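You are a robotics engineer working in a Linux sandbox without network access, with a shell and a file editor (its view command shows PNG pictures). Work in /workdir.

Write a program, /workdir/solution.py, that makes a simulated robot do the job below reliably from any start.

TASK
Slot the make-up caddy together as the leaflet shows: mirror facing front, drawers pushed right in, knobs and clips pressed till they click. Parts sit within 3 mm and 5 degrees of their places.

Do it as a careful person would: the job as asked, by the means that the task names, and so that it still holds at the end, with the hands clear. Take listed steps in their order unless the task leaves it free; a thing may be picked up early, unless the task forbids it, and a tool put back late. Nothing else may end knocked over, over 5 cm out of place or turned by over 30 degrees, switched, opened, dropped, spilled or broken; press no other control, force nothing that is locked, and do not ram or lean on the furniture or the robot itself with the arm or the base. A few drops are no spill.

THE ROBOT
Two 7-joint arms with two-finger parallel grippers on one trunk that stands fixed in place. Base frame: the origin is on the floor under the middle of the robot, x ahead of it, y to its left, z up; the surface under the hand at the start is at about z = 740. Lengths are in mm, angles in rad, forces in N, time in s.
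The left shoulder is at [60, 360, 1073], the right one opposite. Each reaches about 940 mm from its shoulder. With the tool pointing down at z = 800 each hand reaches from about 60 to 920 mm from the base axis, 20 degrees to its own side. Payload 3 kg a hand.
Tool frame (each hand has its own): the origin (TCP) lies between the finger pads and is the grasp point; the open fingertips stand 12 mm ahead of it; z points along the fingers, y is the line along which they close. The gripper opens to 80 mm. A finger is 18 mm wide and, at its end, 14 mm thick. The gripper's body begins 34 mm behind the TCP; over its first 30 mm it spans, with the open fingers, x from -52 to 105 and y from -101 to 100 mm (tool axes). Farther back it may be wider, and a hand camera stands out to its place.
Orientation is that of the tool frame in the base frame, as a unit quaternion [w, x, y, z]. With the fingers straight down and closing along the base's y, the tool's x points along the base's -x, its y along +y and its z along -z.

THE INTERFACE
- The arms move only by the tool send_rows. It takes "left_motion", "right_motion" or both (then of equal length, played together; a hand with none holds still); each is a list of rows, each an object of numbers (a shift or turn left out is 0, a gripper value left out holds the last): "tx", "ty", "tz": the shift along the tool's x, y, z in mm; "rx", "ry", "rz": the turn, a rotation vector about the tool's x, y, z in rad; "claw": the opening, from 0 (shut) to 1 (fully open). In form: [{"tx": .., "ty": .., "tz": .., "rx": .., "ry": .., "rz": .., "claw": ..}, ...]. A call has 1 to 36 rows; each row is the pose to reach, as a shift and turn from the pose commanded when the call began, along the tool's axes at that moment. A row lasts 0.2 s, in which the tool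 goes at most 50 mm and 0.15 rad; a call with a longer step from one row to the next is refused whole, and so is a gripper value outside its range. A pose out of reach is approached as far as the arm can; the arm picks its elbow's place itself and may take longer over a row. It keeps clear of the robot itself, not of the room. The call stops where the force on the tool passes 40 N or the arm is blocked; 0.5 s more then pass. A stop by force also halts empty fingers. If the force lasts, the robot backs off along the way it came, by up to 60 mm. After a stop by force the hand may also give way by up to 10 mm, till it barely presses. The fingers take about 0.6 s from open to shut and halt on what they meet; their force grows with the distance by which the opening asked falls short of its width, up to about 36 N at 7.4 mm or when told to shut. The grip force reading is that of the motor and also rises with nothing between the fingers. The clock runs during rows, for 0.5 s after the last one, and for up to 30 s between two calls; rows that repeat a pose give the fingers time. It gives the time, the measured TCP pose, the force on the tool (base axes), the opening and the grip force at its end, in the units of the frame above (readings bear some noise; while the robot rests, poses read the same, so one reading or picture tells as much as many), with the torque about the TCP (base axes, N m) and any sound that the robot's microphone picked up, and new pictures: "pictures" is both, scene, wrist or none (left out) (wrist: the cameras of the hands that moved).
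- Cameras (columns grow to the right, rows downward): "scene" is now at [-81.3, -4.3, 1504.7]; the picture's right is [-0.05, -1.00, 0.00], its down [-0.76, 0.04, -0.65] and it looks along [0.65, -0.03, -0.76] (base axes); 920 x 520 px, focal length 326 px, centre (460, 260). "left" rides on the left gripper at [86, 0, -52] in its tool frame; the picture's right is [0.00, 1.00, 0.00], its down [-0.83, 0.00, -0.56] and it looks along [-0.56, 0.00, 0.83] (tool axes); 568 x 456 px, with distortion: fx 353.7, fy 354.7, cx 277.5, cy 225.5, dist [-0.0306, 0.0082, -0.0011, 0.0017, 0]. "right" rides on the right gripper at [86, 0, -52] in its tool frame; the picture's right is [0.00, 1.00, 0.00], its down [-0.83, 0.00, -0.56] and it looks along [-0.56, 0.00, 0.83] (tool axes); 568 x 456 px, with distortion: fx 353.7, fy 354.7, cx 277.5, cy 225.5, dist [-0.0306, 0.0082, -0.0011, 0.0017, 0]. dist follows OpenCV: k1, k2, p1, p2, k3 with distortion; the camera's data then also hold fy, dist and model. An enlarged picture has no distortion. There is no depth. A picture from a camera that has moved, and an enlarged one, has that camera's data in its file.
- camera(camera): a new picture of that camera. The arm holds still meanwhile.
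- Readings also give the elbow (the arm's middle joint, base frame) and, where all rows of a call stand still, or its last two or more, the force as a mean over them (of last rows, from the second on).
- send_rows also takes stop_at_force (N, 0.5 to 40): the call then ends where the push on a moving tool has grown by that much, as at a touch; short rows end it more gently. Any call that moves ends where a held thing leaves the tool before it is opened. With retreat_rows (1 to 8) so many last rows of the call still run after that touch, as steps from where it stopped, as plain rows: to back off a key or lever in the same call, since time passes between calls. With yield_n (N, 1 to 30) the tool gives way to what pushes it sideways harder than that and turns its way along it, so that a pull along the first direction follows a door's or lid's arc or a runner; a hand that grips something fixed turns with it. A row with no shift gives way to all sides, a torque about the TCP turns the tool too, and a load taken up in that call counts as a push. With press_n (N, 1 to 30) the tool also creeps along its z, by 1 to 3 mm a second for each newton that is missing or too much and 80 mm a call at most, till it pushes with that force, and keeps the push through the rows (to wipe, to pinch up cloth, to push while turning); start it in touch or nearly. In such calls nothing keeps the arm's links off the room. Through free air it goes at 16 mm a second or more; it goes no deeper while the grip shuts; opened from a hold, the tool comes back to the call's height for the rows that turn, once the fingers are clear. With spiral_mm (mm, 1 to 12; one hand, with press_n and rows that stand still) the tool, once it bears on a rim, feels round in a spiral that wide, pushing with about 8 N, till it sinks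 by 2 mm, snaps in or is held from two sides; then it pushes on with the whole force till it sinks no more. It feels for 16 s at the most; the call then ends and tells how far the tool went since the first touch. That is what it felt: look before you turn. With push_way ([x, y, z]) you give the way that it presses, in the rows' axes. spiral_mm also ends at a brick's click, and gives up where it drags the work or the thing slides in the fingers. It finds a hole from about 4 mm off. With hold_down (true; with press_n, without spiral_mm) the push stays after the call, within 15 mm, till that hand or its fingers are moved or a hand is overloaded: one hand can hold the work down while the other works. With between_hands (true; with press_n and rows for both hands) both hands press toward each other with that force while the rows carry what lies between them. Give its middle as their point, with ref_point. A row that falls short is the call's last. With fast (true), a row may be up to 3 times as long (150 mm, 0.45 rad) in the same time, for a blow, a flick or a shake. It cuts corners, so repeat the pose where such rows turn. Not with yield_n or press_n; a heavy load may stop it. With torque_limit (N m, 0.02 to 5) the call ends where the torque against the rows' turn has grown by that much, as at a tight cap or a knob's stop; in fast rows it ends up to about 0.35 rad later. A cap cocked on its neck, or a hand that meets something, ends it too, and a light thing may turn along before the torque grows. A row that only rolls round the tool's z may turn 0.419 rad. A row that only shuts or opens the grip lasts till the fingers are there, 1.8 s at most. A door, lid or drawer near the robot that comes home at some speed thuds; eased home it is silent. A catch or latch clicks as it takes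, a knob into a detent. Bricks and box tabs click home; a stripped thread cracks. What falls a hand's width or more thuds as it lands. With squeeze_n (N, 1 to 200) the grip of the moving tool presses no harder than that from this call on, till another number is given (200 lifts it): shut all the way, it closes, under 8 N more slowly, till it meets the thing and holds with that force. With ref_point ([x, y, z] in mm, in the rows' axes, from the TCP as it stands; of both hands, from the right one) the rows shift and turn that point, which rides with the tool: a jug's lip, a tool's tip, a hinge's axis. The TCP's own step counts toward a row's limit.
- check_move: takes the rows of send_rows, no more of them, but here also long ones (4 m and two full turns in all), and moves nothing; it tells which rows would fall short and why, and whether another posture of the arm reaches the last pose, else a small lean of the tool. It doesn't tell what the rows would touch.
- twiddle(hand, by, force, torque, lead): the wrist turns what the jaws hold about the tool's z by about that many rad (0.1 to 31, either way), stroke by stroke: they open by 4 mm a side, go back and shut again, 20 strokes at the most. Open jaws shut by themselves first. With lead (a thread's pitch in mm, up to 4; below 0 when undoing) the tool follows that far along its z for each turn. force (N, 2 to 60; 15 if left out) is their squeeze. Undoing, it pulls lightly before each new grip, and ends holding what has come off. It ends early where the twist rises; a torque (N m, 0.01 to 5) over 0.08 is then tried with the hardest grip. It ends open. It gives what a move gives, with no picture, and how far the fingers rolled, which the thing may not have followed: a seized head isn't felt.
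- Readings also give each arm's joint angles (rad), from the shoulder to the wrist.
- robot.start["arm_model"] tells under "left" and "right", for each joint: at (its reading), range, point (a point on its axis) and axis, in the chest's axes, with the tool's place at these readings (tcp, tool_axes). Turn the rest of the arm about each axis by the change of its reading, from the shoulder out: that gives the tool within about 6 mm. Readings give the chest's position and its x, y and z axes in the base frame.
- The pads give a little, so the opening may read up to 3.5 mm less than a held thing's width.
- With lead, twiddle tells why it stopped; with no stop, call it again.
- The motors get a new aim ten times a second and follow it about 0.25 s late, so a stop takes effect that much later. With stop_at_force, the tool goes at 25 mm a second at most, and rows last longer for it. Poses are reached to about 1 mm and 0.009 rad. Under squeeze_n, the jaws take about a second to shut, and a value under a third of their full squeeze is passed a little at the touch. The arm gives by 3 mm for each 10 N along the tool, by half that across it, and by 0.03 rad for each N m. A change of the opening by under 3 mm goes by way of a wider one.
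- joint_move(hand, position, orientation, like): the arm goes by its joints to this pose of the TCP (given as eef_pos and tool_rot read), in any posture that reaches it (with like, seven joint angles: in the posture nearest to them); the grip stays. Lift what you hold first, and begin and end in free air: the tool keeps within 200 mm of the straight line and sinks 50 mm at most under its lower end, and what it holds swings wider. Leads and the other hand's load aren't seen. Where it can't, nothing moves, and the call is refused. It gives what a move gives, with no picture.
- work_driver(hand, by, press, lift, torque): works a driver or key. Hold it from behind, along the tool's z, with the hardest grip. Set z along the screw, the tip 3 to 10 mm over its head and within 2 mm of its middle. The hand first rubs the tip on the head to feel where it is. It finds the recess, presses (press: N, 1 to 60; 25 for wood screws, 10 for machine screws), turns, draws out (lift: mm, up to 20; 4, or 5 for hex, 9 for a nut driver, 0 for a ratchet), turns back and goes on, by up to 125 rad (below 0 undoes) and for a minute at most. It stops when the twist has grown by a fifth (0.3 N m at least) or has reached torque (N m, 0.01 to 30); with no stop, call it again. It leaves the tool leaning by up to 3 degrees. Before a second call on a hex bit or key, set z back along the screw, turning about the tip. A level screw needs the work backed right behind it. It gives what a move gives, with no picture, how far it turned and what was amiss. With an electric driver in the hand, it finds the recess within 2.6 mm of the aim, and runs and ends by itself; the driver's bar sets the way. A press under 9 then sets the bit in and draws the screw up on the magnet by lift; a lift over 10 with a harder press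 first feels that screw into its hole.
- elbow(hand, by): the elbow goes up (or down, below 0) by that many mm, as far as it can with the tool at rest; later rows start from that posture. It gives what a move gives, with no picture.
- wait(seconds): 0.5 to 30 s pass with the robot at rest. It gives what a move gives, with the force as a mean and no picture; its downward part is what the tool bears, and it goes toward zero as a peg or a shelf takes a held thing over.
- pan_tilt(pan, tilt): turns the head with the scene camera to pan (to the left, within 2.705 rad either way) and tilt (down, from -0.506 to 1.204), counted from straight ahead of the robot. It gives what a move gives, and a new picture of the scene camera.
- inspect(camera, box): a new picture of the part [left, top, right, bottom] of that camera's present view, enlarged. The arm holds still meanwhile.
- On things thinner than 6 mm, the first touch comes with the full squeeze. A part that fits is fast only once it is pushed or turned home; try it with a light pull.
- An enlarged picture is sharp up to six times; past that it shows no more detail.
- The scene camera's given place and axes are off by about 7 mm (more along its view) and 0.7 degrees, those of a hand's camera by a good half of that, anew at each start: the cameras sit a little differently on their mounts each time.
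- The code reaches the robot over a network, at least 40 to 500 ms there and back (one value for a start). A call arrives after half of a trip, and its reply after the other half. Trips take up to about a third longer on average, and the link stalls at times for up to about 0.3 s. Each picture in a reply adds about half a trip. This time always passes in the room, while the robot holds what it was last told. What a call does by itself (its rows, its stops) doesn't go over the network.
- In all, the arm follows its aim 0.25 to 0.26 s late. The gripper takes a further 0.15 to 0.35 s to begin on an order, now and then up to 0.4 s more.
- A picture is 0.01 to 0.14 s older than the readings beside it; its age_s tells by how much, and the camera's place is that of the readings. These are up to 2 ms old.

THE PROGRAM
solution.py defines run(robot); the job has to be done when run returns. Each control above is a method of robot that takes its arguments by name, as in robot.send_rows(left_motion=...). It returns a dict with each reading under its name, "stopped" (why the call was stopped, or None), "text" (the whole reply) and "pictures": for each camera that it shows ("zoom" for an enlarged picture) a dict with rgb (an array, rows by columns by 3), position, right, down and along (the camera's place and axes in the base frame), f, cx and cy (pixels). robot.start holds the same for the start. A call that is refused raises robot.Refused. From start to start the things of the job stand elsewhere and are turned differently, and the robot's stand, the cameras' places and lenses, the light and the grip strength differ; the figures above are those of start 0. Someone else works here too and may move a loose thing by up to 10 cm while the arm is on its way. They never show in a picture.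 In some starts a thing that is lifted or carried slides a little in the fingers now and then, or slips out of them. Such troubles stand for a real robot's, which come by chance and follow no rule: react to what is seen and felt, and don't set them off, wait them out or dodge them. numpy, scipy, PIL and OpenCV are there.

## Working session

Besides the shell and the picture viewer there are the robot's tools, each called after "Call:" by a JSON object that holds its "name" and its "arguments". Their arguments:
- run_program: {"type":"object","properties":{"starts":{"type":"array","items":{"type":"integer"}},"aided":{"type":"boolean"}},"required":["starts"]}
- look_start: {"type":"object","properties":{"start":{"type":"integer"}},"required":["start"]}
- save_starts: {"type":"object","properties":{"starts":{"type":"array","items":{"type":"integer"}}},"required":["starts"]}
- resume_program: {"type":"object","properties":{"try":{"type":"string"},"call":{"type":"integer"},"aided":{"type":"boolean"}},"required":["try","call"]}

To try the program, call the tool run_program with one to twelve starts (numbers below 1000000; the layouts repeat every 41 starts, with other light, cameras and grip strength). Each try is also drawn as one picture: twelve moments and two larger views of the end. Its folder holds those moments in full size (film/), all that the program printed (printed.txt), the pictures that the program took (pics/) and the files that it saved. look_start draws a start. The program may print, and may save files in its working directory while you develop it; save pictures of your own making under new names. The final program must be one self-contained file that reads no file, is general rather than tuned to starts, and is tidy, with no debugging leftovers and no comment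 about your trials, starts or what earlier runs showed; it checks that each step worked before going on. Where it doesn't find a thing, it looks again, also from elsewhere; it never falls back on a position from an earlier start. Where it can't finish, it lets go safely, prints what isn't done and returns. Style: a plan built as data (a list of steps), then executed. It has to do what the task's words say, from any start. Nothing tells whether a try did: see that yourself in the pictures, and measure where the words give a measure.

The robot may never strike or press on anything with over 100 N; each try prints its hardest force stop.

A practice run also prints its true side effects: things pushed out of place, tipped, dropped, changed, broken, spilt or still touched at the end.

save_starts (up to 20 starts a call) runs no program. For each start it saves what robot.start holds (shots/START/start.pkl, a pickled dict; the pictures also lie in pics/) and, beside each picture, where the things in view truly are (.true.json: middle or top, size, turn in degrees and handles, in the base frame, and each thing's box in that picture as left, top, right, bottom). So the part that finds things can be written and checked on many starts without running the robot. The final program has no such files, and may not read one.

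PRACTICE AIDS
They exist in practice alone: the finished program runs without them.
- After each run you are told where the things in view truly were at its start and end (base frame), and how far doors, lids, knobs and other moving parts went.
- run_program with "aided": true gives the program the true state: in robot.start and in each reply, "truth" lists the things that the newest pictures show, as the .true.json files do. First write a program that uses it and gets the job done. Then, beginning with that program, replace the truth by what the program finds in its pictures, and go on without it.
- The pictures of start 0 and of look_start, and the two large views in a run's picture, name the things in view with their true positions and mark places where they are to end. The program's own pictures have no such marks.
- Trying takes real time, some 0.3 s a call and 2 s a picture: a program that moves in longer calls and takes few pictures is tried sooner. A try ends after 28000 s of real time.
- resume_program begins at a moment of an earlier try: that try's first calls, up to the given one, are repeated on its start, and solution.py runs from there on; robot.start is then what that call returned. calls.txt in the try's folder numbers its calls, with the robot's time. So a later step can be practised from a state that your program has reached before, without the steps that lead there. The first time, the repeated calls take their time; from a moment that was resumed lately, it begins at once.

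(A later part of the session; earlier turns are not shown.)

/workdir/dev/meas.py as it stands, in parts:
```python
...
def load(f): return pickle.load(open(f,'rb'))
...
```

```bash
cd /workdir; cat dev/meas.py; cat dev/mont.py; cat dev/cal1.py; cat dev/ex7.py
```

```text
import sys,pickle,numpy as np,cv2
sys.path.insert(0,'/workdir/dev')
from base import *
from mont import mont
def load(f): return pickle.load(open(f,'rb'))
def camRT(p,corr=None):
    C=np.stack([p['right'],p['down'],p['along']],1); U,_,V=np.linalg.svd(C); C=U@V; t=np.array(p['position'],float)
    if corr is not None:
        t=t+C@corr[:3]; C=C@Rot.from_rotvec(corr[3:6]).as_matrix()
    return C,t
def proj(p,P,corr=None):
    C,t=camRT(p,corr); q=(P-t)@C
    f=p['f']*(1+(corr[6] if corr is not None and len(corr)>6 else 0))
    return np.stack([q[...,0]/q[...,2]*f+p['cx'],q[...,1]/q[...,2]*f+p['cy']],-1)
def rect(p,O,U,V,ur,vr,s=5,corr=None,grid=10,gain=1.0):
    u=np.arange(ur[0],ur[1],1/s); v=np.arange(vr[1],vr[0],-1/s)
    P=np.array(O)+u[None,:,None]*np.array(U)+v[:,None,None]*np.array(V)
    x=proj(p,P,corr).astype('f')
    im=cv2.remap(np.ascontiguousarray(p['rgb'][...,::-1]),x[...,0],x[...,1],cv2.INTER_CUBIC)
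    im=np.clip(im*gain,0,255).astype(np.uint8)
    if grid:
        ov=im.copy()
        for a in np.arange(np.ceil(ur[0]/grid)*grid,ur[1],grid):
            c=int(round((a-ur[0])*s)); cv2.line(ov,(c,0),(c,im.shape[0]),(255,255,0),1)
        for a in np.arange(np.ceil(vr[0]/grid)*grid,vr[1],grid):
            c=int(round((vr[1]-a)*s)); cv2.line(ov,(0,c),(im.shape[1],c),(255,255,0),1)
        im=cv2.addWeighted(im,0.7,ov,0.3,0)
        for a in np.arange(np.ceil(ur[0]/grid)*grid,ur[1],grid):
            cv2.putText(im,f'{a:g}',(int((a-ur[0])*s)+1,10),0,0.35,(0,255,255),1)
        for a in np.arange(np.ceil(vr[0]/grid)*grid,vr[1],grid):
            cv2.putText(im,f'{a:g}',(0,int((vr[1]-a)*s)-1),0,0.35,(0,255,255),1)
    return im
from scipy.optimize import least_squares
from scipy import ndimage as ndi
def samples(segs,step=3.,trim=1.5):
    P=[];D=[];I=[]
    for k,(a,b) in enumerate(segs):
        a=np.array(a,float);b=np.array(b,float);L=np.linalg.norm(b-a)
        if L<2*trim+0.1: continue
        n=max(1,int((L-2*trim)/step)); t=trim+(np.arange(n)+.5)*(L-2*trim)/n
        d=(b-a)/L; P.append(a+t[:,None]*d); D.append(np.tile(d,(n,1))); I+= [k]*n
    return np.vstack(P),np.vstack(D),np.array(I)
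def edges(p,x,n,rng):
    im=cv2.GaussianBlur(p['rgb'].astype('f'),(0,0),0.8)
    s=np.arange(-rng-1,rng+1.01,0.5); t=np.stack([-n[:,1],n[:,0]],1)
    prof=0
    for k in (-2,-1,0,1,2):
        q=(x+k*t)[:,None]+s[None,:,None]*n[:,None]
        prof=prof+cv2.remap(im,q[...,0].astype('f'),q[...,1].astype('f'),cv2.INTER_CUBIC,borderMode=cv2.BORDER_REPLICATE)/5
    g=np.linalg.norm(prof[:,2:]-prof[:,:-2],axis=2); s=s[1:-1]
    j=g[:,1:-1].argmax(1)+1; r=np.arange(len(x))
    a,b,c=g[r,j-1],g[r,j],g[r,j+1]
    off=s[j]+0.5*np.clip(0.5*(a-c)/np.minimum(a-2*b+c,-1e-6),-1,1)
    h,w=im.shape[:2]
    ok=(b>4)&(x[:,0]>4)&(x[:,1]>4)&(x[:,0]<w-5)&(x[:,1]<h-5)
    return off,b*ok
def loop(pts,z=0): return [((*pts[i],z),(*pts[(i+1)%len(pts)],z)) for i in range(len(pts))]
def box(x0,x1,y0,y1): return [(x0,y0),(x1,y0),(x1,y1),(x0,y1)]
HE0={'right':np.r_[2.06,1.35,-2.43,np.radians([.123,-.194,.279])],'left':np.r_[1.48,-1.13,5.53,np.radians([-.216,.072,-.14])]}
def L0(f,h):
    d=load('/workdir/runs/'+f+'.pkl'); p=dict(d['pic']); C,_=camRT(p); p['position']=np.array(d['state'][h+'_eef_pos'])+C@CAMR.T@CAMP
    C,t=camRT(p,HE0[h]); p['position']=t; p['right'],p['down'],p['along']=C.T; return p
import sys,cv2,numpy as np
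def mont(files,out,cols=3,flip=False,scale=1.0,gain=1.0):
    ims=[]
    for f in files:
        im=cv2.imread(f) if isinstance(f,str) else f
        if flip: im=np.ascontiguousarray(im[::-1,::-1])
        if gain!=1: im=np.clip(im*gain,0,255).astype(np.uint8)
        if scale!=1: im=cv2.resize(im,None,fx=scale,fy=scale,interpolation=cv2.INTER_AREA if scale<1 else cv2.INTER_CUBIC)
        if isinstance(f,str): cv2.putText(im,f.split('/')[-1][:-4],(3,14),cv2.FONT_HERSHEY_SIMPLEX,0.5,(0,255,255),1)
        ims.append(im)
    h=max(i.shape[0] for i in ims); w=max(i.shape[1] for i in ims)
    rows=(len(ims)+cols-1)//cols
    M=np.zeros((rows*h,cols*w,3),np.uint8)
    for k,im in enumerate(ims):
        M[k//cols*h:k//cols*h+im.shape[0],k%cols*w:k%cols*w+im.shape[1]]=im
    cv2.imwrite(out,M)
if __name__=='__main__':
    import argparse
    a=argparse.ArgumentParser(); a.add_argument('out'); a.add_argument('files',nargs='+'); a.add_argument('-c',type=int,default=3); a.add_argument('-f',action='store_true'); a.add_argument('-s',type=float,default=1); a.add_argument('-g',type=float,default=1)
    a=a.parse_args(); mont(a.files,a.out,a.c,a.f,a.s,a.g)
from meas import *
import glob
segs=loop(box(-126,126,-64,64))+loop([(-10,-15),(10,-15),(10,-33),(25,-33),(0,-55),(-25,-33),(-10,-33)])
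P,D,I=samples(segs)
for side,h in (('r','right'),('l','left')):
    ds=[load(f) for f in sorted(glob.glob(f'/workdir/runs/006_start0/{side}b?_0.pkl'))]
    pics=[d['pic'] for d in ds]
    obs=[]
    for p in pics:
        c=np.zeros(6)
        for rng in (12,6,3,2):
            W=P@Rz(-143).T+[478,-66,752]; x=proj(p,W,c); t=proj(p,W+D@Rz(-143).T*.1,c)-x; t/=np.linalg.norm(t,axis=1)[:,None]; n=np.stack([-t[:,1],t[:,0]],1)
            off,g=edges(p,x,n,rng); ok=g>0; tg=x+off[:,None]*n
            r=least_squares(lambda c:np.r_[((proj(p,W,c)-tg)*n).sum(1)[ok]],c,loss='cauchy',f_scale=rng/6,x_scale=[1,1,1,.003,.003,.003]); c=r.x
        print(np.round(c[:3],2),np.round(np.degrees(c[3:]),3),np.median(abs(r.fun)))
        obs.append((tg,n,ok))
    for mode in ('cam','eef'):
      if mode=='eef':
        pics=[]
        for d in ds:
            p=dict(d['pic']); C,_=camRT(p); R=C@CAMR.T; p['position']=np.array(d['state'][h+'_eef_pos'])+R@CAMP; pics.append(p)
      for nf in (0,1):
        def res(v,sep=False):
            c=np.r_[v[:6],v[10]*nf]; W=P@Rz(-143+v[9]).T+[478,-66,752]+v[6:9]
            out=[((proj(p,W,c)-tg)*n).sum(1)[ok] for p,(tg,n,ok) in zip(pics,obs)]
            return out if sep else np.concatenate(out)
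        r=least_squares(res,np.zeros(11),loss='cauchy',f_scale=.5,x_scale=[1,1,1,.003,.003,.003,1,1,1,.2,.003])
        v=r.x; print(h,mode,'he',np.round(v[:3],2),np.round(np.degrees(v[3:6]),3),'base',np.round(v[6:10],2),'f',round(v[10]*nf,4),[round(float(np.median(abs(o))),2) for o in res(v,True)])
def run(robot):
    b = Bot(robot)
    jgo(b, 'left', [400, 400, 1050], DOWN)
    B = np.array([478, -66, 752.])
    p, R = cam_pose(B, 20, 60, 300)
    jgo(b, 'right', p, R)
    rng = np.random.default_rng(0)
    def rep(tag):
        pp, RR = b.pose('right'); print(tag, b.last['clock'], np.round(pp - b.cmd['right'][0], 1), np.round(np.degrees(Rot.from_matrix(RR @ b.cmd['right'][1].T).as_rotvec()), 2))
    for k in range(12):
        d = rng.normal(size=3) * (1 if k % 2 else 12)
        b.move('right', p + d, R, step=5 if k < 8 else 40); rep(f'move {np.round(d,1)}')
        if k % 3 == 0:
            b.zoom('right', [110, 90, 450, 362], f'n{k:02d}a')
        b.last = robot.wait(seconds=1); rep('   wait')
        b.zoom('right', [110, 90, 450, 362], f'n{k:02d}b')
        if k % 4 == 0:
            b.last = robot.wait(seconds=2); rep('   wait')
            b.zoom('right', [110, 90, 450, 362], f'n{k:02d}c')
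    r = robot.camera(camera='right'); print(r.keys(), r['text'])
    b.last = robot.pan_tilt(pan=-0.3, tilt=0.9); print(b.last['pictures']['scene']['position'])
    b.save('sc', b.last['pictures']['scene'])
```

View /workdir/start0/pics/000_scene.png

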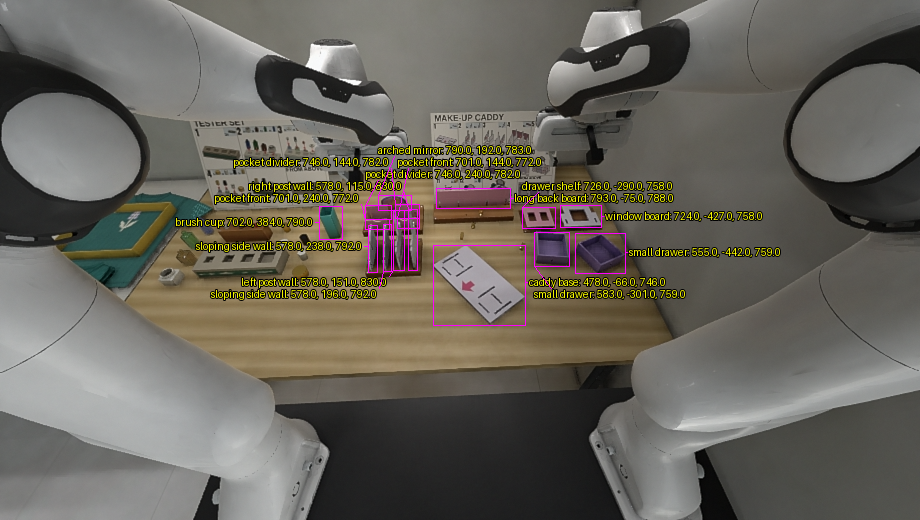

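```bash
cd /workdir; ls runs/006_start0 runs/009_start0 runs/008_start0 runs/007_start2 runs/004_start0 runs/005_start0 pics shots/0 shots/0/pics| head -250 | tr '\n' ' '; cat shots/0/pics/000_scene.true.json | head -c 1500
```

```text
pics: leafm.png m1.png m2.png  runs/004_start0: calls.txt film film.png leaf.pkl leaf.png leaf_00.pkl leaf_00.png leaf_01.pkl leaf_01.png leaf_02.pkl leaf_02.png leaf_10.pkl leaf_10.png leaf_11.pkl leaf_11.png leaf_12.pkl leaf_12.png leaf_20.pkl leaf_20.png leaf_21.pkl leaf_21.png leaf_22.pkl leaf_22.png pics printed.txt solution.py z_racks.pkl z_racks.png z_right.pkl z_right.png z_scene.pkl z_scene.png  runs/005_start0: calls.txt film film.png leafb.pkl leafb.png leafc.pkl leafc.png p1.pkl p1.png p10.pkl p10.png p2.pkl p2.png p3.pkl p3.png p4.pkl p4.png p5.pkl p5.png p6.pkl p6.png p7.pkl p7.png p8.pkl p8.png p9.pkl p9.png pabove.pkl pabove.png pics printed.txt q0.pkl q0.png q1.pkl q1.png q2.pkl q2.png r0.pkl r0.png r1.pkl r1.png r2.pkl r2.png solution.py  runs/006_start0: bb_0.pkl bb_0.png bb_1.pkl bb_1.png bb_2.pkl bb_2.png calls.txt cup_0.pkl cup_0.png dr0_0.pkl dr0_0.png dr1_0.pkl dr1_0.png dr1_1.pkl dr1_1.png film film.png lb0_0.pkl lb0_0.png lb1_0.pkl lb1_0.png lb2_0.pkl lb2_0.png lb3_0.pkl lb3_0.png lb4_0.pkl lb4_0.png lb5_0.pkl lb5_0.png pics pk0_0.pkl pk0_0.png printed.txt rb0_0.pkl rb0_0.png rb1_0.pkl rb1_0.png rb2_0.pkl rb2_0.png rb3_0.pkl rb3_0.png rb4_0.pkl rb4_0.png rb5_0.pkl rb5_0.png rfull.pkl rfull.png sh0_0.pkl sh0_0.png sh0_1.pkl sh0_1.png sh1_0.pkl sh1_0.png sh1_1.pkl sh1_1.png sm0_0.pkl sm0_0.png sm0_1.pkl sm0_1.png sm0_2.pkl sm0_2.png sm0_3.pkl sm0_3.png sm1_0.pkl sm1_0.png sm1_1.pkl sm1_1.png sm1_2.pkl sm1_2.png sm1_3.pkl sm1_3.png solution.py wl0_0.pkl wl0_0.png wl1_0.pkl wl1_0.png  runs/007_start2: all.pkl all.png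 calls.txt film film.png pics printed.txt solution.py z0.pkl z0.png z1.pkl z1.png z2.pkl z2.png  runs/008_start0: calls.txt film film.png gA_0.pkl gA_0.png gA_1.pkl gA_1.png gA_2.pkl gA_2.png gB_0.pkl gB_0.png gB_1.pkl gB_1.png gB_2.pkl gB_2.png gC_0.pkl gC_0.png gC_1.pkl gC_1.png gD_0.pkl gD_0.png gD_1.pkl gD_1.png gE_0.pkl gE_0.png gE_1.pkl gE_1.png pics printed.txt solution.py  runs/009_start0: calls.txt div_0.pkl div_0.png div_1.pkl div_1.png div_own.pkl div_own.png film film.png front_0.pkl front_0.png front_1.pkl front_1.png front_own.pkl front_own.png mirror_0.pkl mirror_0.png mirror_1.pkl mirror_1.png mirror_own.pkl mirror_own.png pics post_0.pkl post_0.png post_1.pkl post_1.png post_own.pkl post_own.png printed.txt side_0.pkl side_0.png side_1.pkl side_1.png side_own.pkl side_own.png solution.py  shots/0: {"time_s": 0.0, "things": [{"name": "caddy base", "centre": [478.0, -66.0, 746.0], "size": [252.0, 128.0, 12.0], "yaw": -143.0, "tilt": 0, "foot_top_z": [740.0, 752.0], "box": [433, 245, 525, 325]}, {"name": "sloping side wall", "centre": [578.0, 238.0, 792.0], "size": [5.0, 116.0, 92.0], "yaw": -90.0, "tilt": 0, "foot_top_z": [746.0, 838.0], "box": [368, 225, 377, 272]}, {"name": "left post wall", "centre": [578.0, 151.0, 830.0], "size": [10.0, 116.0, 168.0], "yaw": -90.0, "tilt": 0, "foot_top_z": [746.0, 914.0], "box": [393, 210, 404, 270]}, {"name": "sloping side wall", "centre": [578.0, 196.0, 792.0], "size": [5.0, 116.0, 92.0], "yaw": -90.0, "tilt": 0, "foot_top_z": [746.0, 838.0], "box": [383, 224, 391, 271]}, {"name": "right post wall", "centre": [578.0, 115.0, 830.0], "size": [10.0, 116.0, 168.0], "yaw": -90.0, "tilt": 0, "foot_top_z": [746.0, 914.0], "box": [408, 209, 417, 270]}, {"name": "pocket front", "centre": [701.0, 240.0, 772.0], "size": [72.0,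 5.0, 52.0], "yaw": 90.0, "tilt": 0, "foot_top_z": [746.0, 797.0], "box": [365, 219, 389, 229]}, {"name": "pocket divider", "centre": [746.0, 240.0, 782.0], "size": [72.0, 5.0, 72.0], "yaw": 90.0, "tilt": 0, "foot_top_z": [746.0, 818.0], "box": [365, 205, 391, 219]}, {"name": "pocket front", "centre": [701.0, 144.0, 772.0], "size": [72.0, 5.0, 52.0], "yaw": -90.0, "tilt": 0, "foot_top_z": [746.0, 797.0], "box": [397, 218, 419, 228]}, {"name": "pocket divider", "centre": [746.0, 144.0, 782.0], "size": [72.0, 5.0, 72.0], "
```

View /workdir/runs/004_start0/leaf.png

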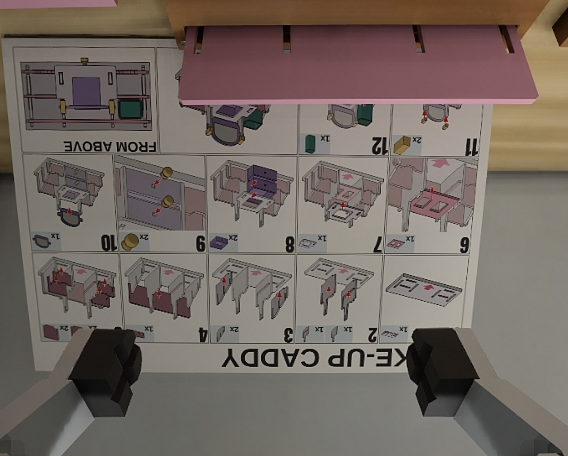

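```bash
cd /workdir; python dev/mont.py pics/m1.png runs/006_start0/{rb0_0,wl0_0,pk0_0,bb_0,sh0_0,dr0_0}.png -c 3 -f
```

```text
(no output)
```

View /workdir/pics/m1.png

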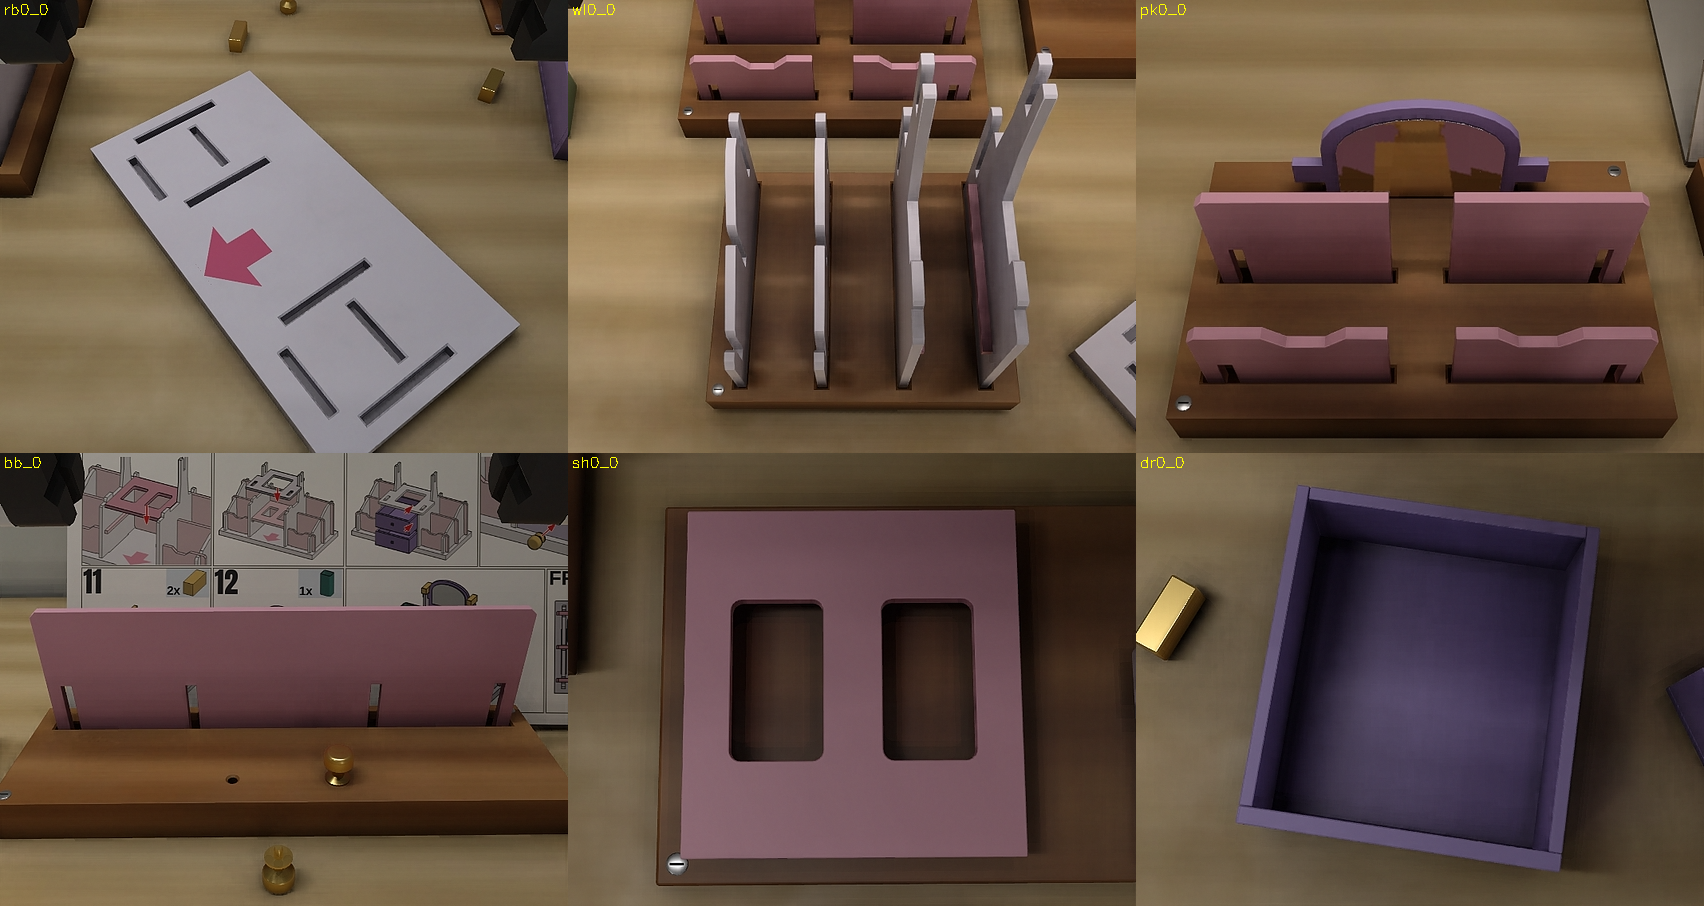

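```bash
cd /workdir; cat runs/010_start0/printed.txt | head -50; python - <<'E'
import pickle,json,numpy as np
s=pickle.load(open('shots/0/start.pkl','rb'))
print(json.dumps(s['arm_model']['right']))
print({k:(v if k!='rgb' else v.shape) for k,v in s['pictures']['right'].items()})
import glob
for n in range(30):
    th={}
    for f in glob.glob(f'shots/{n}/pics/*.true.json'):
        for t in json.load(open(f))['things']:
            th[(t['name'],tuple(t['centre']))]=t
    b=[t for t in th.values() if t['name']=='long back board'][0]; o=np.array(b['centre'][:2])-[793,-75]
    g=lambda nm:[tuple(int(v) for v in (*(np.array(t['centre'][:2])-o),t['yaw'])) for t in th.values() if t['name']==nm]
    print(n,o,'base',g('caddy base'),'dr',g('small drawer'),'cup',g('brush cup'))
E
```

```text
jgo left [ 400  400 1050] ik 0.0 [-0.12 -0.63 -0.    2.72  0.    1.05 -0.12] got [ 0.  0. -0.  0. -0. -0.  0.] err [-0.3  0.4  0. ] [-0.11  0.    0.  ] dt 1.9 None [-60.2, 341.1, 1376.9]
jgo right [414. -89. 954.] ik 0.0 [ 0.65 -0.09 -0.    2.5   0.03  0.81  0.28] got [-0.07 -0.    0.07  0.    0.   -0.   -0.  ] err [-0.1  0.7 -0.3] [-0.13 -0.23  0.06] dt 1.9 None [100.2, -327.0, 1395.4]
move [ 1.5 -1.6  7.7] 5.0 [-0.4 -0.3 -0. ] [ 0.07 -0.08 -0.06]
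   wait 7.1 [-0.4 -0.3  0.2] [ 0.07 -0.08 -0.06]
   wait 10.2 [-0.4 -0.3  0.2] [ 0.07 -0.08 -0.06]
move [ 0.1 -0.5  0.4] 11.8 [-0.3  0.1  0.2] [-0.05 -0.1  -0.05]
   wait 13.5 [-0.3  0.1  0.4] [ 0.07 -0.08 -0.06]
move [15.6 11.4 -8.4] 15.7 [1.  0.4 0.5] [-0.05 -0.1  -0.05]
   wait 17.5 [1.  0.3 0.6] [ 0.07 -0.08 -0.06]
move [-1.3 -0.6  0. ] 19.6 [-1.2 -0.2 -0.3] [ 0.09 -0.19 -0.06]
   wait 21.7 [-1.  -0.2 -0.3] [ 0.07 -0.08 -0.06]
move [-27.9  -2.6 -15. ] 24.2 [ 0.7 -0.1  0. ] [ 0.09 -0.19 -0.06]
   wait 26.0 [ 0.5 -0.1  0. ] [ 0.07 -0.08 -0.06]
   wait 29.1 [ 0.5 -0.1  0. ] [ 0.07 -0.08 -0.06]
move [-0.7 -0.5 -0.3] 31.7 [0.5 0.  0.6] [ 0.07 -0.08 -0.06]
   wait 33.4 [0.4 0.1 0.6] [ 0.07 -0.08 -0.06]
move [ 4.9 12.5 -1.5] 35.2 [-0.2  0.4 -0.1] [-0.05 -0.1  -0.05]
   wait 37.5 [-0.2  0.1 -0.2] [ 0.07 -0.08 -0.06]
move [ 1.4 -0.7  0.4] 39.3 [-0.1  0.3  0.4] [ 0.07 -0.08 -0.06]
   wait 41.1 [-0.1  0.4  0.4] [ 0.07 -0.08 -0.06]
move [10.8  1.1 -8.9] 42.5 [-0.2  0.7  0.3] [ 0.07 -0.08 -0.06]
   wait 44.2 [0.1 0.3 0.3] [ 0.07 -0.08 -0.06]
   wait 47.4 [0.1 0.3 0.3] [ 0.07 -0.08 -0.06]
move [-0.9 -0.5  0.2] 48.8 [-0.5  1.  -0.2] [-0.03 -0.21 -0.05]
   wait 50.9 [-0.4  0.8  0.2] [ 0.07 -0.08 -0.06]
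move [-12.1  -2.5  -1.9] 52.2 [0.5 0.4 0.6] [-0.05 -0.1  -0.05]
   wait 54.0 [0.2 0.4 0.7] [ 0.07 -0.08 -0.06]
move [0.5 0.2 0.4] 55.3 [-0.4  0.2  0.8] [ 0.07 -0.08 -0.06]
   wait 57.1 [-0.6  0.1  0.7] [ 0.07 -0.08 -0.06]
dict_keys(['stopped', 'text', 'taken', 'truth', 'pictures']) taken
[ -87.1  -23.7 1501.5]
{"at": [0.08186, -0.09669, 0.05376, 2.17992, 0.00593, 1.05837, 0.13247], "range": [[-2.86234, 2.86234], [-1.72788, 1.72788], [-2.86234, 2.86234], [0.10472, 3.03687], [-2.86234, 2.86234], [-0.57596, 3.12414], [-3.64774, 2.07694]], "point": [[60.0, -360.0, 0.0], [60.0, -360.0, 0.0], [29.6, -362.5, 314.5], [111.0, -351.4, 322.5], [482.7, -301.4, 206.1], [482.7, -301.4, 206.1], [569.9, -289.7, 99.1]], "axis": [[0.0, 0.0, 1.0], [-0.0817, 0.9967, 0.0], [-0.0962, -0.0079, 0.9953], [-0.1349, 0.9908, -0.0052], [0.8639, 0.1151, -0.4904], [-0.132, 0.9912, 0.0], [-0.0001, 0.0, -1.0]], "slides": [false, false, false, false, false, false, false], "tcp": [569.9, -289.7, -0.9], "tool_axes": [[-1.0, 0.0, 0.0001], [0.0, 1.0, 0.0], [-0.0001, 0.0, -1.0]]}
{'position': array([ 483.7, -289.8, 1124.9]), 'right': array([ 4.0e-04,  1.0e+00, -1.6e-03]), 'down': array([8.264e-01, 6.000e-04, 5.632e-01]), 'along': array([ 0.5632, -0.0015, -0.8264]), 'f': 353.7, 'cx': 277.5, 'cy': 225.5, 'fy': 354.7, 'dist': array([-0.0306,  0.0082, -0.0011,  0.0017,  0.    ]), 'model': 'radial', 'age_s': 0.034, 'rgb': (456, 568, 3)}
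0 [0. 0.] base [(478, -66, -143)] dr [(583, -301, -99), (555, -442, -67)] cup [(702, 384, 4)]
1 [50.  0.] base [(490, -63, -40)] dr [(489, -279, -57), (507, -438, -63)] cup [(561, 321, 132)]
2 [  0. -50.] base [(510, 12, -4)] dr [(534, -248, -115), (541, -427, -108)] cup [(503, 347, -15)]
3 [   0. -100.] base [(437, 1, -3)] dr [(524, -203, -103), (508, -345, -125)] cup [(546, 377, -138)]
4 [   0. -100.] base [(503, -60, 8)] dr [(503, -294, -87), (573, -405, -85)] cup [(462, 335, 112)]
5 [  0. -50.] base [(504, -74, -47)] dr [(450, -293, -73), (591, -310, -100)] cup [(774, 312, 0)]
6 [0. 0.] base [(561, -54, -103)] dr [(505, -274, -55), (565, -440, -125)] cup [(531, 352, 36)]
7 [50.  0.] base [(437, -50, -173)] dr [(486, -216, -78), (583, -383, -119)] cup [(512, 318, 37)]
8 [0. 0.] base [(487, -68, -123)] dr [(530, -279, -93), (502, -420, -60)] cup [(547, 300, -162)]
9 [0. 0.] base [(563, -97, -88)] dr [(503, -289, -88), (514, -414, -80)] cup [(404, 122, 138)]
10 [0. 0.] base [(489, -35, 38)] dr [(493, -245, -90), (460, -440, -76)] cup [(381, 282, -40)]
11 [0. 0.] base [(553, -43, -87)] dr [(519, -261, -101), (571, -464, -112)] cup [(721, 394, 155)]
12 [0. 0.] base [(477, -44, -38)] dr [(596, -262, -56), (529, -463, -70)] cup [(681, 346, 104)]
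13 [0. 0.] base [(480, -75, -173)] dr [(482, -225, -83), (587, -463, -75)] cup [(687, -66, -45)]
14 [0. 0.] base [(496, -61, -126)] dr [(475, -290, -85), (477, -434, -106)] cup [(341, 243, 98)]
15 [0. 0.] base [(553, -49, 78)] dr [(606, -314, -91), (488, -443, -102)] cup [(740, 340, -135)]
16 [0. 0.] base [(489, -84, -165)] dr [(553, -265, -71), (491, -438, -110)] cup [(409, 196, 134)]
17 [0. 0.] base [(477, -26, 22)] dr [(455, -295, -95), (573, -453, -97)] cup [(412, 294, 22)]
18 [0. 0.] base [(457, -112, 153)] dr [(538, -299, -86), (561, -432, -90)] cup [(723, 333, 165)]
19 [   0. -100.] base [(497, -46, 111)] dr [(561, -273, -95), (488, -416, -74)] cup [(620, 360, -69)]
20 [ 50. -50.] base [(517, -56, 142)] dr [(489, -283, -75), (544, -452, -113)] cup [(363, 197, 132)]
21 [50.  0.] base [(451, -26, 18)] dr [(593, -273, -80), (487, -403, -67)] cup [(404, 267, -165)]
22 [  0. -50.] base [(439, -75, 22)] dr [(576, -271, -96), (438, -363, -108)] cup [(684, 347, 26)]
23 [0. 0.] base [(478, -22, 29)] dr [(553, -286, -74), (527, -418, -78)] cup [(596, 293, -166)]
24 [0. 0.] base [(484, -63, -152)] dr [(531, -263, -61), (552, -447, -96)] cup [(770, 382, 16)]
25 [   0. -100.] base [(485, -41, 33)] dr [(484, -255, -84), (537, -409, -79)] cup [(401, 305, -113)]
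26 [0. 0.] base [(516, -21, -153)] dr [(593, -310, -90), (597, -437, -92)] cup [(427, 288, 81)]
27 [0. 0.] base [(452, -87, 51)] dr [(499, -299, -72), (538, -442, -82)] cup [(594, 350, -91)]
28 [   0. -100.] base [(480, -56, -93)] dr [(495, -283, -96), (507, -431, -117)] cup [(625, 375, 144)]
29 [   0. -100.] base [(454, -30, -2)] dr [(494, -187, -83), (539, -387, -116)] cup [(546, 317, 3)]
```

```bash
mkdir -p /workdir/src && cd /workdir/src && cat > 10_frames.py <<'E'
"""Slots the make-up caddy together with two arms.

Every part has a small solid model. The models are fitted to the edges in the
camera pictures, and the same models tell which grasps, views and paths are free.
Lengths are in mm, forces in N, and angles in degrees unless they are joint angles.
The caddy's frame has x to the right as seen from its front, y to its rear and
z = 0 on top of its base.
"""
import itertools
from dataclasses import dataclass

import cv2
import numpy as np
from scipy.spatial.transform import Rotation


class Trouble(Exception):
    """A step did not go as planned."""


# ---------------------------------------------------------------------- frames

def frame(x=0., y=0., z=0., rx=0., ry=0., rz=0.):
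    """A 4x4 pose, turned about the fixed x, y and z axes in that order."""
    pose = np.eye(4)
    pose[:3, :3] = Rotation.from_euler('xyz', [rx, ry, rz], degrees=True).as_matrix()
    pose[:3, 3] = x, y, z
    return pose


def unit(v):
    v = np.asarray(v, float)
    return v / np.maximum(np.linalg.norm(v, axis=-1, keepdims=True), 1e-12)


def aim(origin, z_axis, y_axis):
    """The pose at origin with the given z axis, and its y axis nearest to the given one."""
    z = unit(z_axis)
    x = unit(np.cross(y_axis, z))
    pose = np.eye(4)
    pose[:3] = np.column_stack([x, np.cross(z, x), z, origin])
    return pose


def inv(pose):
    return np.linalg.inv(pose)


def place(pose, points):
    """Points of a frame (or of each of several frames) in the frame's parent."""
    return np.asarray(points, float) @ np.swapaxes(pose[..., :3, :3], -1, -2) + (
        pose[:3, 3] if pose.ndim == 2 else pose[..., None, :3, 3])


def twist(step):
    """The pose (or poses) for a shift and a rotation vector in degrees."""
    step = np.asarray(step, float)
    pose = np.broadcast_to(np.eye(4), step.shape[:-1] + (4, 4)).copy()
    pose[..., :3, :3] = Rotation.from_rotvec(step[..., 3:], degrees=True).as_matrix()
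    pose[..., :3, 3] = step[..., :3]
    return pose


def untwist(pose):
    turn = Rotation.from_matrix(pose[..., :3, :3]).as_rotvec(degrees=True)
    return np.concatenate([pose[..., :3, 3], turn], axis=-1)


def gap(a, b):
    """Distance and angle between two poses."""
    step = untwist(inv(a) @ b)
    return np.linalg.norm(step[:3]), np.linalg.norm(step[3:])


def between(a, b, mm, degrees=10.):
    """Poses on the straight way from a (left out) to b, in steps of at most that size."""
    length, angle = gap(a, b)
    count = int(max(1, np.ceil(length / mm), np.ceil(angle / degrees)))
    return a @ twist(np.arange(1, count + 1)[:, None] / count * untwist(inv(a) @ b))


def shifted(pose, by):
    """The pose moved along its parent's axes."""
    return frame(*by) @ pose


def raised(pose, by):
    return shifted(pose, (0, 0, by))


def heading(pose):
    return np.degrees(np.arctan2(pose[1, 0], pose[0, 0]))


def upright_at(pose):
    """The frame at the pose's origin with the axes of the parent."""
    return frame(*pose[:3, 3])
E
cat > 20_shapes.py <<'E'


# ---------------------------------------------------------------------- solids

def rectangle(x0, x1, y0, y1, cut=0.):
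    """The corners of a rectangle, anticlockwise; cut takes that much off each corner."""
    if not cut:
        return [(x0, y0), (x1, y0), (x1, y1), (x0, y1)]
    return [(x0, y0 + cut), (x0 + cut, y0), (x1 - cut, y0), (x1, y0 + cut),
            (x1, y1 - cut), (x1 - cut, y1), (x0 + cut, y1), (x0, y1 - cut)]


def rounded(x0, x1, y0, y1, radius):
    corners = [(x1 - radius, y1 - radius), (x0 + radius, y1 - radius),
               (x0 + radius, y0 + radius), (x1 - radius, y0 + radius)]
    return [(x + radius * np.cos(a), y + radius * np.sin(a)) for k, (x, y) in enumerate(corners)
            for a in np.radians(90 * k + np.linspace(0, 90, 5))]


def spaced(a, b, step):
    """Points spread evenly between a and b, half a step off both."""
    count = max(1, int(round(np.linalg.norm(np.subtract(b, a)) / step)))
    return np.add(a, (np.arange(count)[:, None] + .5) / count * np.subtract(b, a))


class Outline:
    """A polygon (anticlockwise) with holes, and a map of the distance to it."""
    CELL = .25

    def __init__(self, outer, holes=()):
        self.loops = [np.array(outer, float)] + [np.array(hole, float)[::-1] for hole in holes]
        self.low, self.high = self.loops[0].min(0), self.loops[0].max(0)
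        self.map = None
        self.plain = not holes and len(outer) == 4 and all(
            (np.isin(corner, [self.low, self.high])).all() for corner in self.loops[0])
        if not self.plain:
            columns, rows = np.ceil((self.high - self.low + 20) / self.CELL).astype(int)
            inside = np.zeros((rows, columns), np.uint8)
            cv2.fillPoly(inside, [np.int32((loop - self.low + 10) / self.CELL * 16) for loop in self.loops],
                         1, shift=4)
            within = cv2.distanceTransform(inside, cv2.DIST_L2, 5)
            without = cv2.distanceTransform(1 - inside, cv2.DIST_L2, 5)
            self.map = (without - within + inside) * self.CELL

    def distance(self, xy):
        if self.plain:
            return box_distance(np.maximum(self.low - xy, xy - self.high))
        near = np.clip(xy, self.low - 9, self.high + 9)
        cell = ((near - self.low + 10) / self.CELL + .5).astype(int)
        value, beyond = self.map[cell[..., 1], cell[..., 0]], np.linalg.norm(xy - near, axis=-1)
        return np.where(beyond > 0, np.sqrt(value ** 2 + beyond ** 2 + 18 * beyond), value)

    def sides(self):
        """Each side's two ends, its outward normal and that of the side before it."""
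        for loop in self.loops:
            ends = np.roll(loop, -1, 0)
            normals = unit((ends - loop)[:, ::-1] * [1, -1])
            yield from zip(loop, ends, normals, np.roll(normals, 1, 0))


def box_distance(excess):
    """Signed distance to a box, from how far a point lies outside it along each axis."""
    return np.linalg.norm(np.maximum(excess, 0), axis=-1) + np.minimum(excess.max(-1), 0)


def edge(a, b, one, other, hollow=False):
    """Samples of an edge: place, direction, the two faces' normals, is it sharp, is it hollow."""
    rest = np.r_[unit(np.subtract(b, a)), one, other, np.dot(one, other) < .8 or one is other, hollow]
    return [np.r_[point, rest] for point in spaced(a, b, 2.5)]


class Prism:
    """An outline drawn out along the z axis of the given pose."""

    def __init__(self, outer, z0, z1, holes=(), pose=np.eye(4)):
        self.outline, self.z0, self.z1 = Outline(outer, holes), z0, z1
        self.pose, self.back = pose, inv(pose)
        self.low, self.high = np.r_[self.outline.low, z0], np.r_[self.outline.high, z1]

    def distance(self, local):
        along = np.maximum(self.z0 - local[..., 2], local[..., 2] - self.z1)
        return box_distance(np.stack([self.outline.distance(local[..., :2]), along], -1))

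    def edges(self):
        rows = []
        for a, b, normal, before in self.outline.sides():
            for z, face in ((self.z0, (0, 0, -1)), (self.z1, (0, 0, 1))):
                rows += edge((*a, z), (*b, z), (*normal, 0), face)
            hollow = before[0] * normal[1] < before[1] * normal[0]
            rows += edge((*a, self.z0), (*a, self.z1), (*normal, 0), (*before, 0), hollow)
        return rows

    def skin(self, step):
        rim = np.vstack([np.vstack([a, spaced(a, b, step)]) for a, b, _, _ in self.outline.sides()])
        grid = np.stack(np.meshgrid(*[spaced([a], [b], step)[:, 0] for a, b in
                                      zip(self.outline.low, self.outline.high)]), -1).reshape(-1, 2)
        grid = grid[self.outline.distance(grid) < 0]
        levels = np.linspace(self.z0, self.z1, int(np.ceil((self.z1 - self.z0) / step)) + 1)
        layers = [(rim, z) for z in levels] + [(grid, self.z0), (grid, self.z1)]
        return np.vstack([np.c_[xy, np.full(len(xy), z)] for xy, z in layers])


class Turned:
    """A profile of (radius, z), from the bottom up, spun about the z axis."""
    pose = back = np.eye(4)

    def __init__(self, profile):
        self.profile = np.array(profile, float)
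        self.outline = Outline(np.vstack([self.profile, self.profile[::-1] * [-1, 1]]))
        (radius, z1), z0 = self.outline.high, self.outline.low[1]
        self.low, self.high = np.array([-radius, -radius, z0]), np.array([radius, radius, z1])

    def distance(self, local):
        return self.outline.distance(np.stack([np.hypot(local[..., 0], local[..., 1]), local[..., 2]], -1))

    def edges(self):
        def spun(rz, angle):
            return np.array([rz[0] * np.cos(angle), rz[0] * np.sin(angle), rz[1]])
        rows, half = [], np.pi / 20
        for a, b, normal, before in list(self.outline.sides())[:len(self.profile)]:
            hollow = before[0] * normal[1] < before[1] * normal[0]
            for angle in np.arange(20) * 2 * half:
                rows += edge(spun(a / [np.cos(half), 1], angle - half), spun(a / [np.cos(half), 1], angle + half),
                             spun(normal, angle), spun(before, angle), hollow)
                if b[0] > 0 and abs(normal[0]) > .3:
                    rows += edge(spun(a, angle), spun(b, angle), spun(normal, angle - half), spun(normal, angle + half))
        return rows

    def skin(self, step):
        rz = np.vstack([self.profile] + [spaced(a, b, step) for a, b in zip(self.profile, self.profile[1:])])
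        return np.vstack([np.c_[rz[:, :1] * [np.cos(a), np.sin(a)], rz[:, 1]] for a in np.arange(12) * np.pi / 6])


UPRIGHT = frame(rx=90)      # lays an outline into the x-z plane; its z is then the part's -y


def block(x0, x1, y0, y1, z0, z1):
    return Prism(rectangle(x0, x1, y0, y1), z0, z1)


def board(outline, thickness=5.):
    return Prism(outline, -thickness / 2, thickness / 2, pose=UPRIGHT)


def marking(loop, z, pose=np.eye(4)):
    """The edges of something drawn on, or cut into, a face that looks along the pose's z."""
    face = pose[:3, 2]
    corners = place(pose, [(*xy, z) for xy in loop])
    return [row for a, b in zip(corners, np.roll(corners, -1, 0)) for row in edge(a, b, face, face)]


class Shape:
    """Solids and markings that make up one rigid thing."""

    def __init__(self, colour, solids, markings=(), turns=(0,), step=4.):
        self.colour, self.solids, self.turns = colour, solids, turns
        corners = np.vstack([place(s.pose, list(itertools.product(*zip(s.low, s.high)))) for s in solids])
        self.low, self.high = corners.min(0), corners.max(0)
        self.middle = (self.low + self.high) / 2
        self.edges, self.skin = np.zeros((0, 14)), None
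        if step:
            self.skin = np.vstack([place(s.pose, s.skin(step)) for s in solids])
        if colour:
            tables = [np.array(rows) for rows in markings]
            for solid in solids:
                table = np.array(solid.edges())
                table[:, :12] = (table[:, :12].reshape(-1, 4, 3) @ solid.pose[:3, :3].T).reshape(-1, 12)
                table[:, :3] += solid.pose[:3, 3]
                tables.append(table)
            self.edges = np.vstack(tables)

    def nearness(self, points, within):
        """The distance from each point to the shape, capped at within."""
        result = np.full(len(points), float(within))
        near = np.flatnonzero(((points > self.low - within) & (points < self.high + within)).all(1))
        for solid in self.solids if len(near) else ():
            result[near] = np.minimum(result[near], solid.distance(place(solid.back, points[near])))
        return result

    def hides(self, points, eye):
        """Which of the points the shape hides from an eye at that place."""
        hidden = np.zeros(len(points), bool)
        for solid in self.solids:
            start = place(solid.back, points)
            way = unit(place(solid.back, eye) - start) + 1e-9
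            a, b = (solid.low - start) / way, (solid.high - start) / way
            enter = np.maximum(np.minimum(a, b).max(1), 0)
            leave = np.minimum(np.maximum(a, b).min(1), np.linalg.norm(place(solid.back, eye) - start, axis=1))
            cross = np.flatnonzero(leave > enter + .3)
            if len(cross):
                along = enter[cross, None] + (leave - enter)[cross, None] * np.linspace(.02, .98, 24)
                depth = solid.distance(start[cross, None] + along[..., None] * way[cross, None])
                hidden[cross[depth.min(1) < -.2]] = True
        return hidden


class Body:
    """A shape somewhere in the room, by itself or riding on a parent."""

    def __init__(self, name, shape, pose=None, parent=None):
        self.name, self.shape, self.parent, self.local = name, shape, parent, pose

    @property
    def pose(self):
        return self.local if self.parent is None else self.parent.pose @ self.local

    @pose.setter
    def pose(self, pose):
        self.local = pose if self.parent is None else inv(self.parent.pose) @ pose

    @property
    def middle(self):
        return place(self.pose, self.shape.middle)

    def ride_on(self, parent):
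        pose, self.parent = self.pose, parent
        self.pose = pose


# ---------------------------------------------------------------------- the kit

def tab(x0, x1):
    return [(x0, 0), (x0, -5), (x0 + 1.5, -7.5), (x1 - 1.5, -7.5), (x1, -5), (x1, 0)]


def notch(x, mouth, end, half=2.9):
    """A notch with a flared mouth, as met on the way anticlockwise round a board."""
    s = 1 if end < mouth else -1
    side = [(half + 2, mouth), (half, mouth - 4 * s), (half, end)]
    return [(x + s * dx, z) for dx, z in side] + [(x - s * dx, z) for dx, z in side[::-1]]


def post_wall(rail_side):
    outline = [(-58, 0), *tab(-36, 24), (58, 0), (58, 86.5), (56, 88.5), *notch(47, 88.5, 41.5), (33.6, 88.5),
               (29.8, 125), (29.8, 159), (28.3, 160.5), *notch(20, 160.5, 137.5), (11.3, 160.5), (9.8, 159),
               (9.8, 125), (6, 88.5), (-24, 88.5), (-24, 93), (-25.5, 95.3), (-42.5, 95.3), (-44, 93),
               (-44, 88.5), (-56, 88.5), (-58, 86.5)]
    return Shape('white', [board(outline), block(-50, 42, *sorted([2.5 * rail_side, 7.5 * rail_side]), 37.5, 42.5)])


def pocket_board(top_line, notch_top):
    return Shape('pink', [board([(-36, 0), *tab(-26, 14), *notch(26, 0, notch_top), (36, 0), *top_line])])


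def slot(x0, x1, y0, y1):
    return marking(rectangle(x0 - 1, x1 + 1, y0 - 1, y1 + 1), 0) + marking(rectangle(x0, x1, y0, y1), -1)


def arch(half, shoulder, top):
    return [(half * np.cos(a), shoulder + (top - shoulder) * np.sin(a)) for a in np.linspace(0, np.pi, 17)]


BASE_SLOTS = ([(x - 2.75, x + 2.75, -36.25, 24.25) for x in (-113.5, -48.5, 48.5, 113.5)]
              + [(x - 20.25, x + 20.25, y - 2.75, y + 2.75) for x in (-81.5, 81.5) for y in (0, -46)])
ARROW = [(-10, -15), (10, -15), (10, -33), (25, -33), (0, -55), (-25, -33), (-10, -33)]

BASE = Shape('white', [Prism(rectangle(-126, 126, -64, 64), -12, 0, [rectangle(*s) for s in BASE_SLOTS])],
             [marking(ARROW, 0)] + [marking(rectangle(a - 1, b + 1, c - 1, d + 1), 0) for a, b, c, d in BASE_SLOTS])
RIGHT_POST_WALL, LEFT_POST_WALL = post_wall(1), post_wall(-1)
SIDE_WALL = Shape('white', [board([
    (-58, 0), *tab(-36, 24), (58, 0), (58, 80), (55, 84), *notch(47, 84, 41.5), (35, 84), (25, 80.5),
    (4.9, 67), *notch(0, 66, 31.5)[1:-1], (-4.9, 64), (-20, 58),
    (-41.1, 48), *notch(-46, 46, 21.5)[1:-1], (-50.9, 45), (-55, 45), (-58, 42)])])
BACK_BOARD = Shape('pink', [board([
    (-123.5, 0), *[p for x in (-113.5, -48.5, 48.5, 113.5) for p in notch(x, 0, 42.5)],
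    (123.5, 0), (123.5, 81), (120.5, 84), (-120.5, 84), (-123.5, 81)])], turns=(0, 180))
DIVIDER = pocket_board([(36, 61), (33, 64), (-36, 64)], 32.4)
POCKET_FRONT = pocket_board([(36, 41), (33, 44), (9.5, 44), (1, 37), (-13.5, 37), (-21.5, 44), (-36, 44)], 22.4)
SHELF = Shape('pink', [Prism(rectangle(-45.5, 45.5, -47.5, 47.5), 0, 5,
                             [rounded(8, 33, -22, 22, 3), rounded(-33, -8, -22, 22, 3)])], turns=(0, 180))
WINDOW_BOARD = Shape('white', [Prism(
    [(-60, -50.75), (60, -50.75), (60, 11), (45.5, 11), (45.5, 50.75), (-45.5, 50.75), (-45.5, 11), (-60, 11)], 0, 5,
    [rounded(-27, 27, -29, 31, 3), rectangle(45.7, 51.3, -37.3, -16.7), rectangle(-51.3, -45.7, -37.3, -16.7)])])
DRAWER = Shape('purple', [Prism(rectangle(-45, 45, -50, 50), 0, 37, [rectangle(-41.5, 41.5, -45, 46.5)]),
                          block(-41.5, 41.5, -45, 46.5, 0, 3)],
               [marking(rectangle(-3.2, 3.2, 15.3, 21.7), 50, UPRIGHT)])
MIRROR = Shape('purple', [board([
    (-42.3, 7), (-35.3, 0), (35.3, 0), (42.3, 7), (42.3, 26), (56, 26), (56, 38), (42.3, 38),
    *arch(42.3, 44, 74), (-42.3, 38), (-56, 38), (-56, 26), (-42.3, 26)])])
KNOB = Shape('brass', [Turned([(1.3, -6), (2, -4.5), (2, 0), (6, 0), (6, 1), (3, 1.2), (3, 6.5), (7, 9),
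                               (7, 14.5), (5.5, 16)])], step=2)
CLIP = Shape('brass', [block(-12, 12, -5, 5, 0, 12.7)], turns=(0, 180), step=2)
CUP = Shape('teal', [Prism(rounded(-24, 24, -19, 19, 6), 0, 100, [rounded(-21, 21, -16, 16, 3)])], turns=(0, 180))
E
cat > /workdir/dev/lib.py <<'E'
import glob,sys,pickle,time,json
import numpy as np,cv2
sys.path.insert(0,'/workdir/dev')
from mont import mont
for _f in sorted(glob.glob('/workdir/src/[0-9]*.py')):
    exec(compile(open(_f).read(),_f,'exec'))
def load(f): return pickle.load(open(f,'rb'))
E
cd /workdir/dev; time python -c "
from lib import *
for n in 'BASE RIGHT_POST_WALL SIDE_WALL BACK_BOARD DIVIDER SHELF WINDOW_BOARD DRAWER MIRROR KNOB CLIP CUP'.split():
    s=globals()[n]; print(n,s.edges.shape,s.skin.shape,s.low,s.high)
"
python mont.py ../pics/m1.png $(for n in 1 2 3 5 8 11 14 17 20 22 25 29; do echo ../shots/$n/pics/000_scene.png; done) -c 3 -s 0.6
```

```text
BASE (1936, 14) (5500, 3) [-126.  -64.  -12.] [126.  64.   0.]
RIGHT_POST_WALL (808, 14) (2324, 3) [-58.   -2.5  -7.5] [ 58.    7.5 160.5]
SIDE_WALL (520, 14) (1454, 3) [-58.   -2.5  -7.5] [58.   2.5 84. ]
BACK_BOARD (842, 14) (3292, 3) [-1.23500000e+02 -2.50000000e+00 -5.55111512e-16] [123.5   2.5  84. ]
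DIVIDER (310, 14) (899, 3) [-36.   -2.5  -7.5] [36.   2.5 64. ]
SHELF (632, 14) (1474, 3) [-45.5 -47.5   0. ] [45.5 47.5  5. ]
WINDOW_BOARD (704, 14) (1601, 3) [-60.   -50.75   0.  ] [60.   50.75  5.  ]
DRAWER (1000, 14) (3420, 3) [-45. -50.   0.] [45. 50. 37.]
MIRROR (318, 14) (1075, 3) [-5.60000000e+01 -2.50000000e+00 -5.55111512e-16] [56.   2.5 74. ]
KNOB (420, 14) (324, 3) [-7. -7. -6.] [ 7.  7. 16.]
CLIP (76, 14) (424, 3) [-12.  -5.   0.] [12.   5.  12.7]
CUP (1856, 14) (3512, 3) [-24. -19.   0.] [ 24.  19. 100.]
real	0m0.559s
user	0m0.619s
sys	0m0.084s
```

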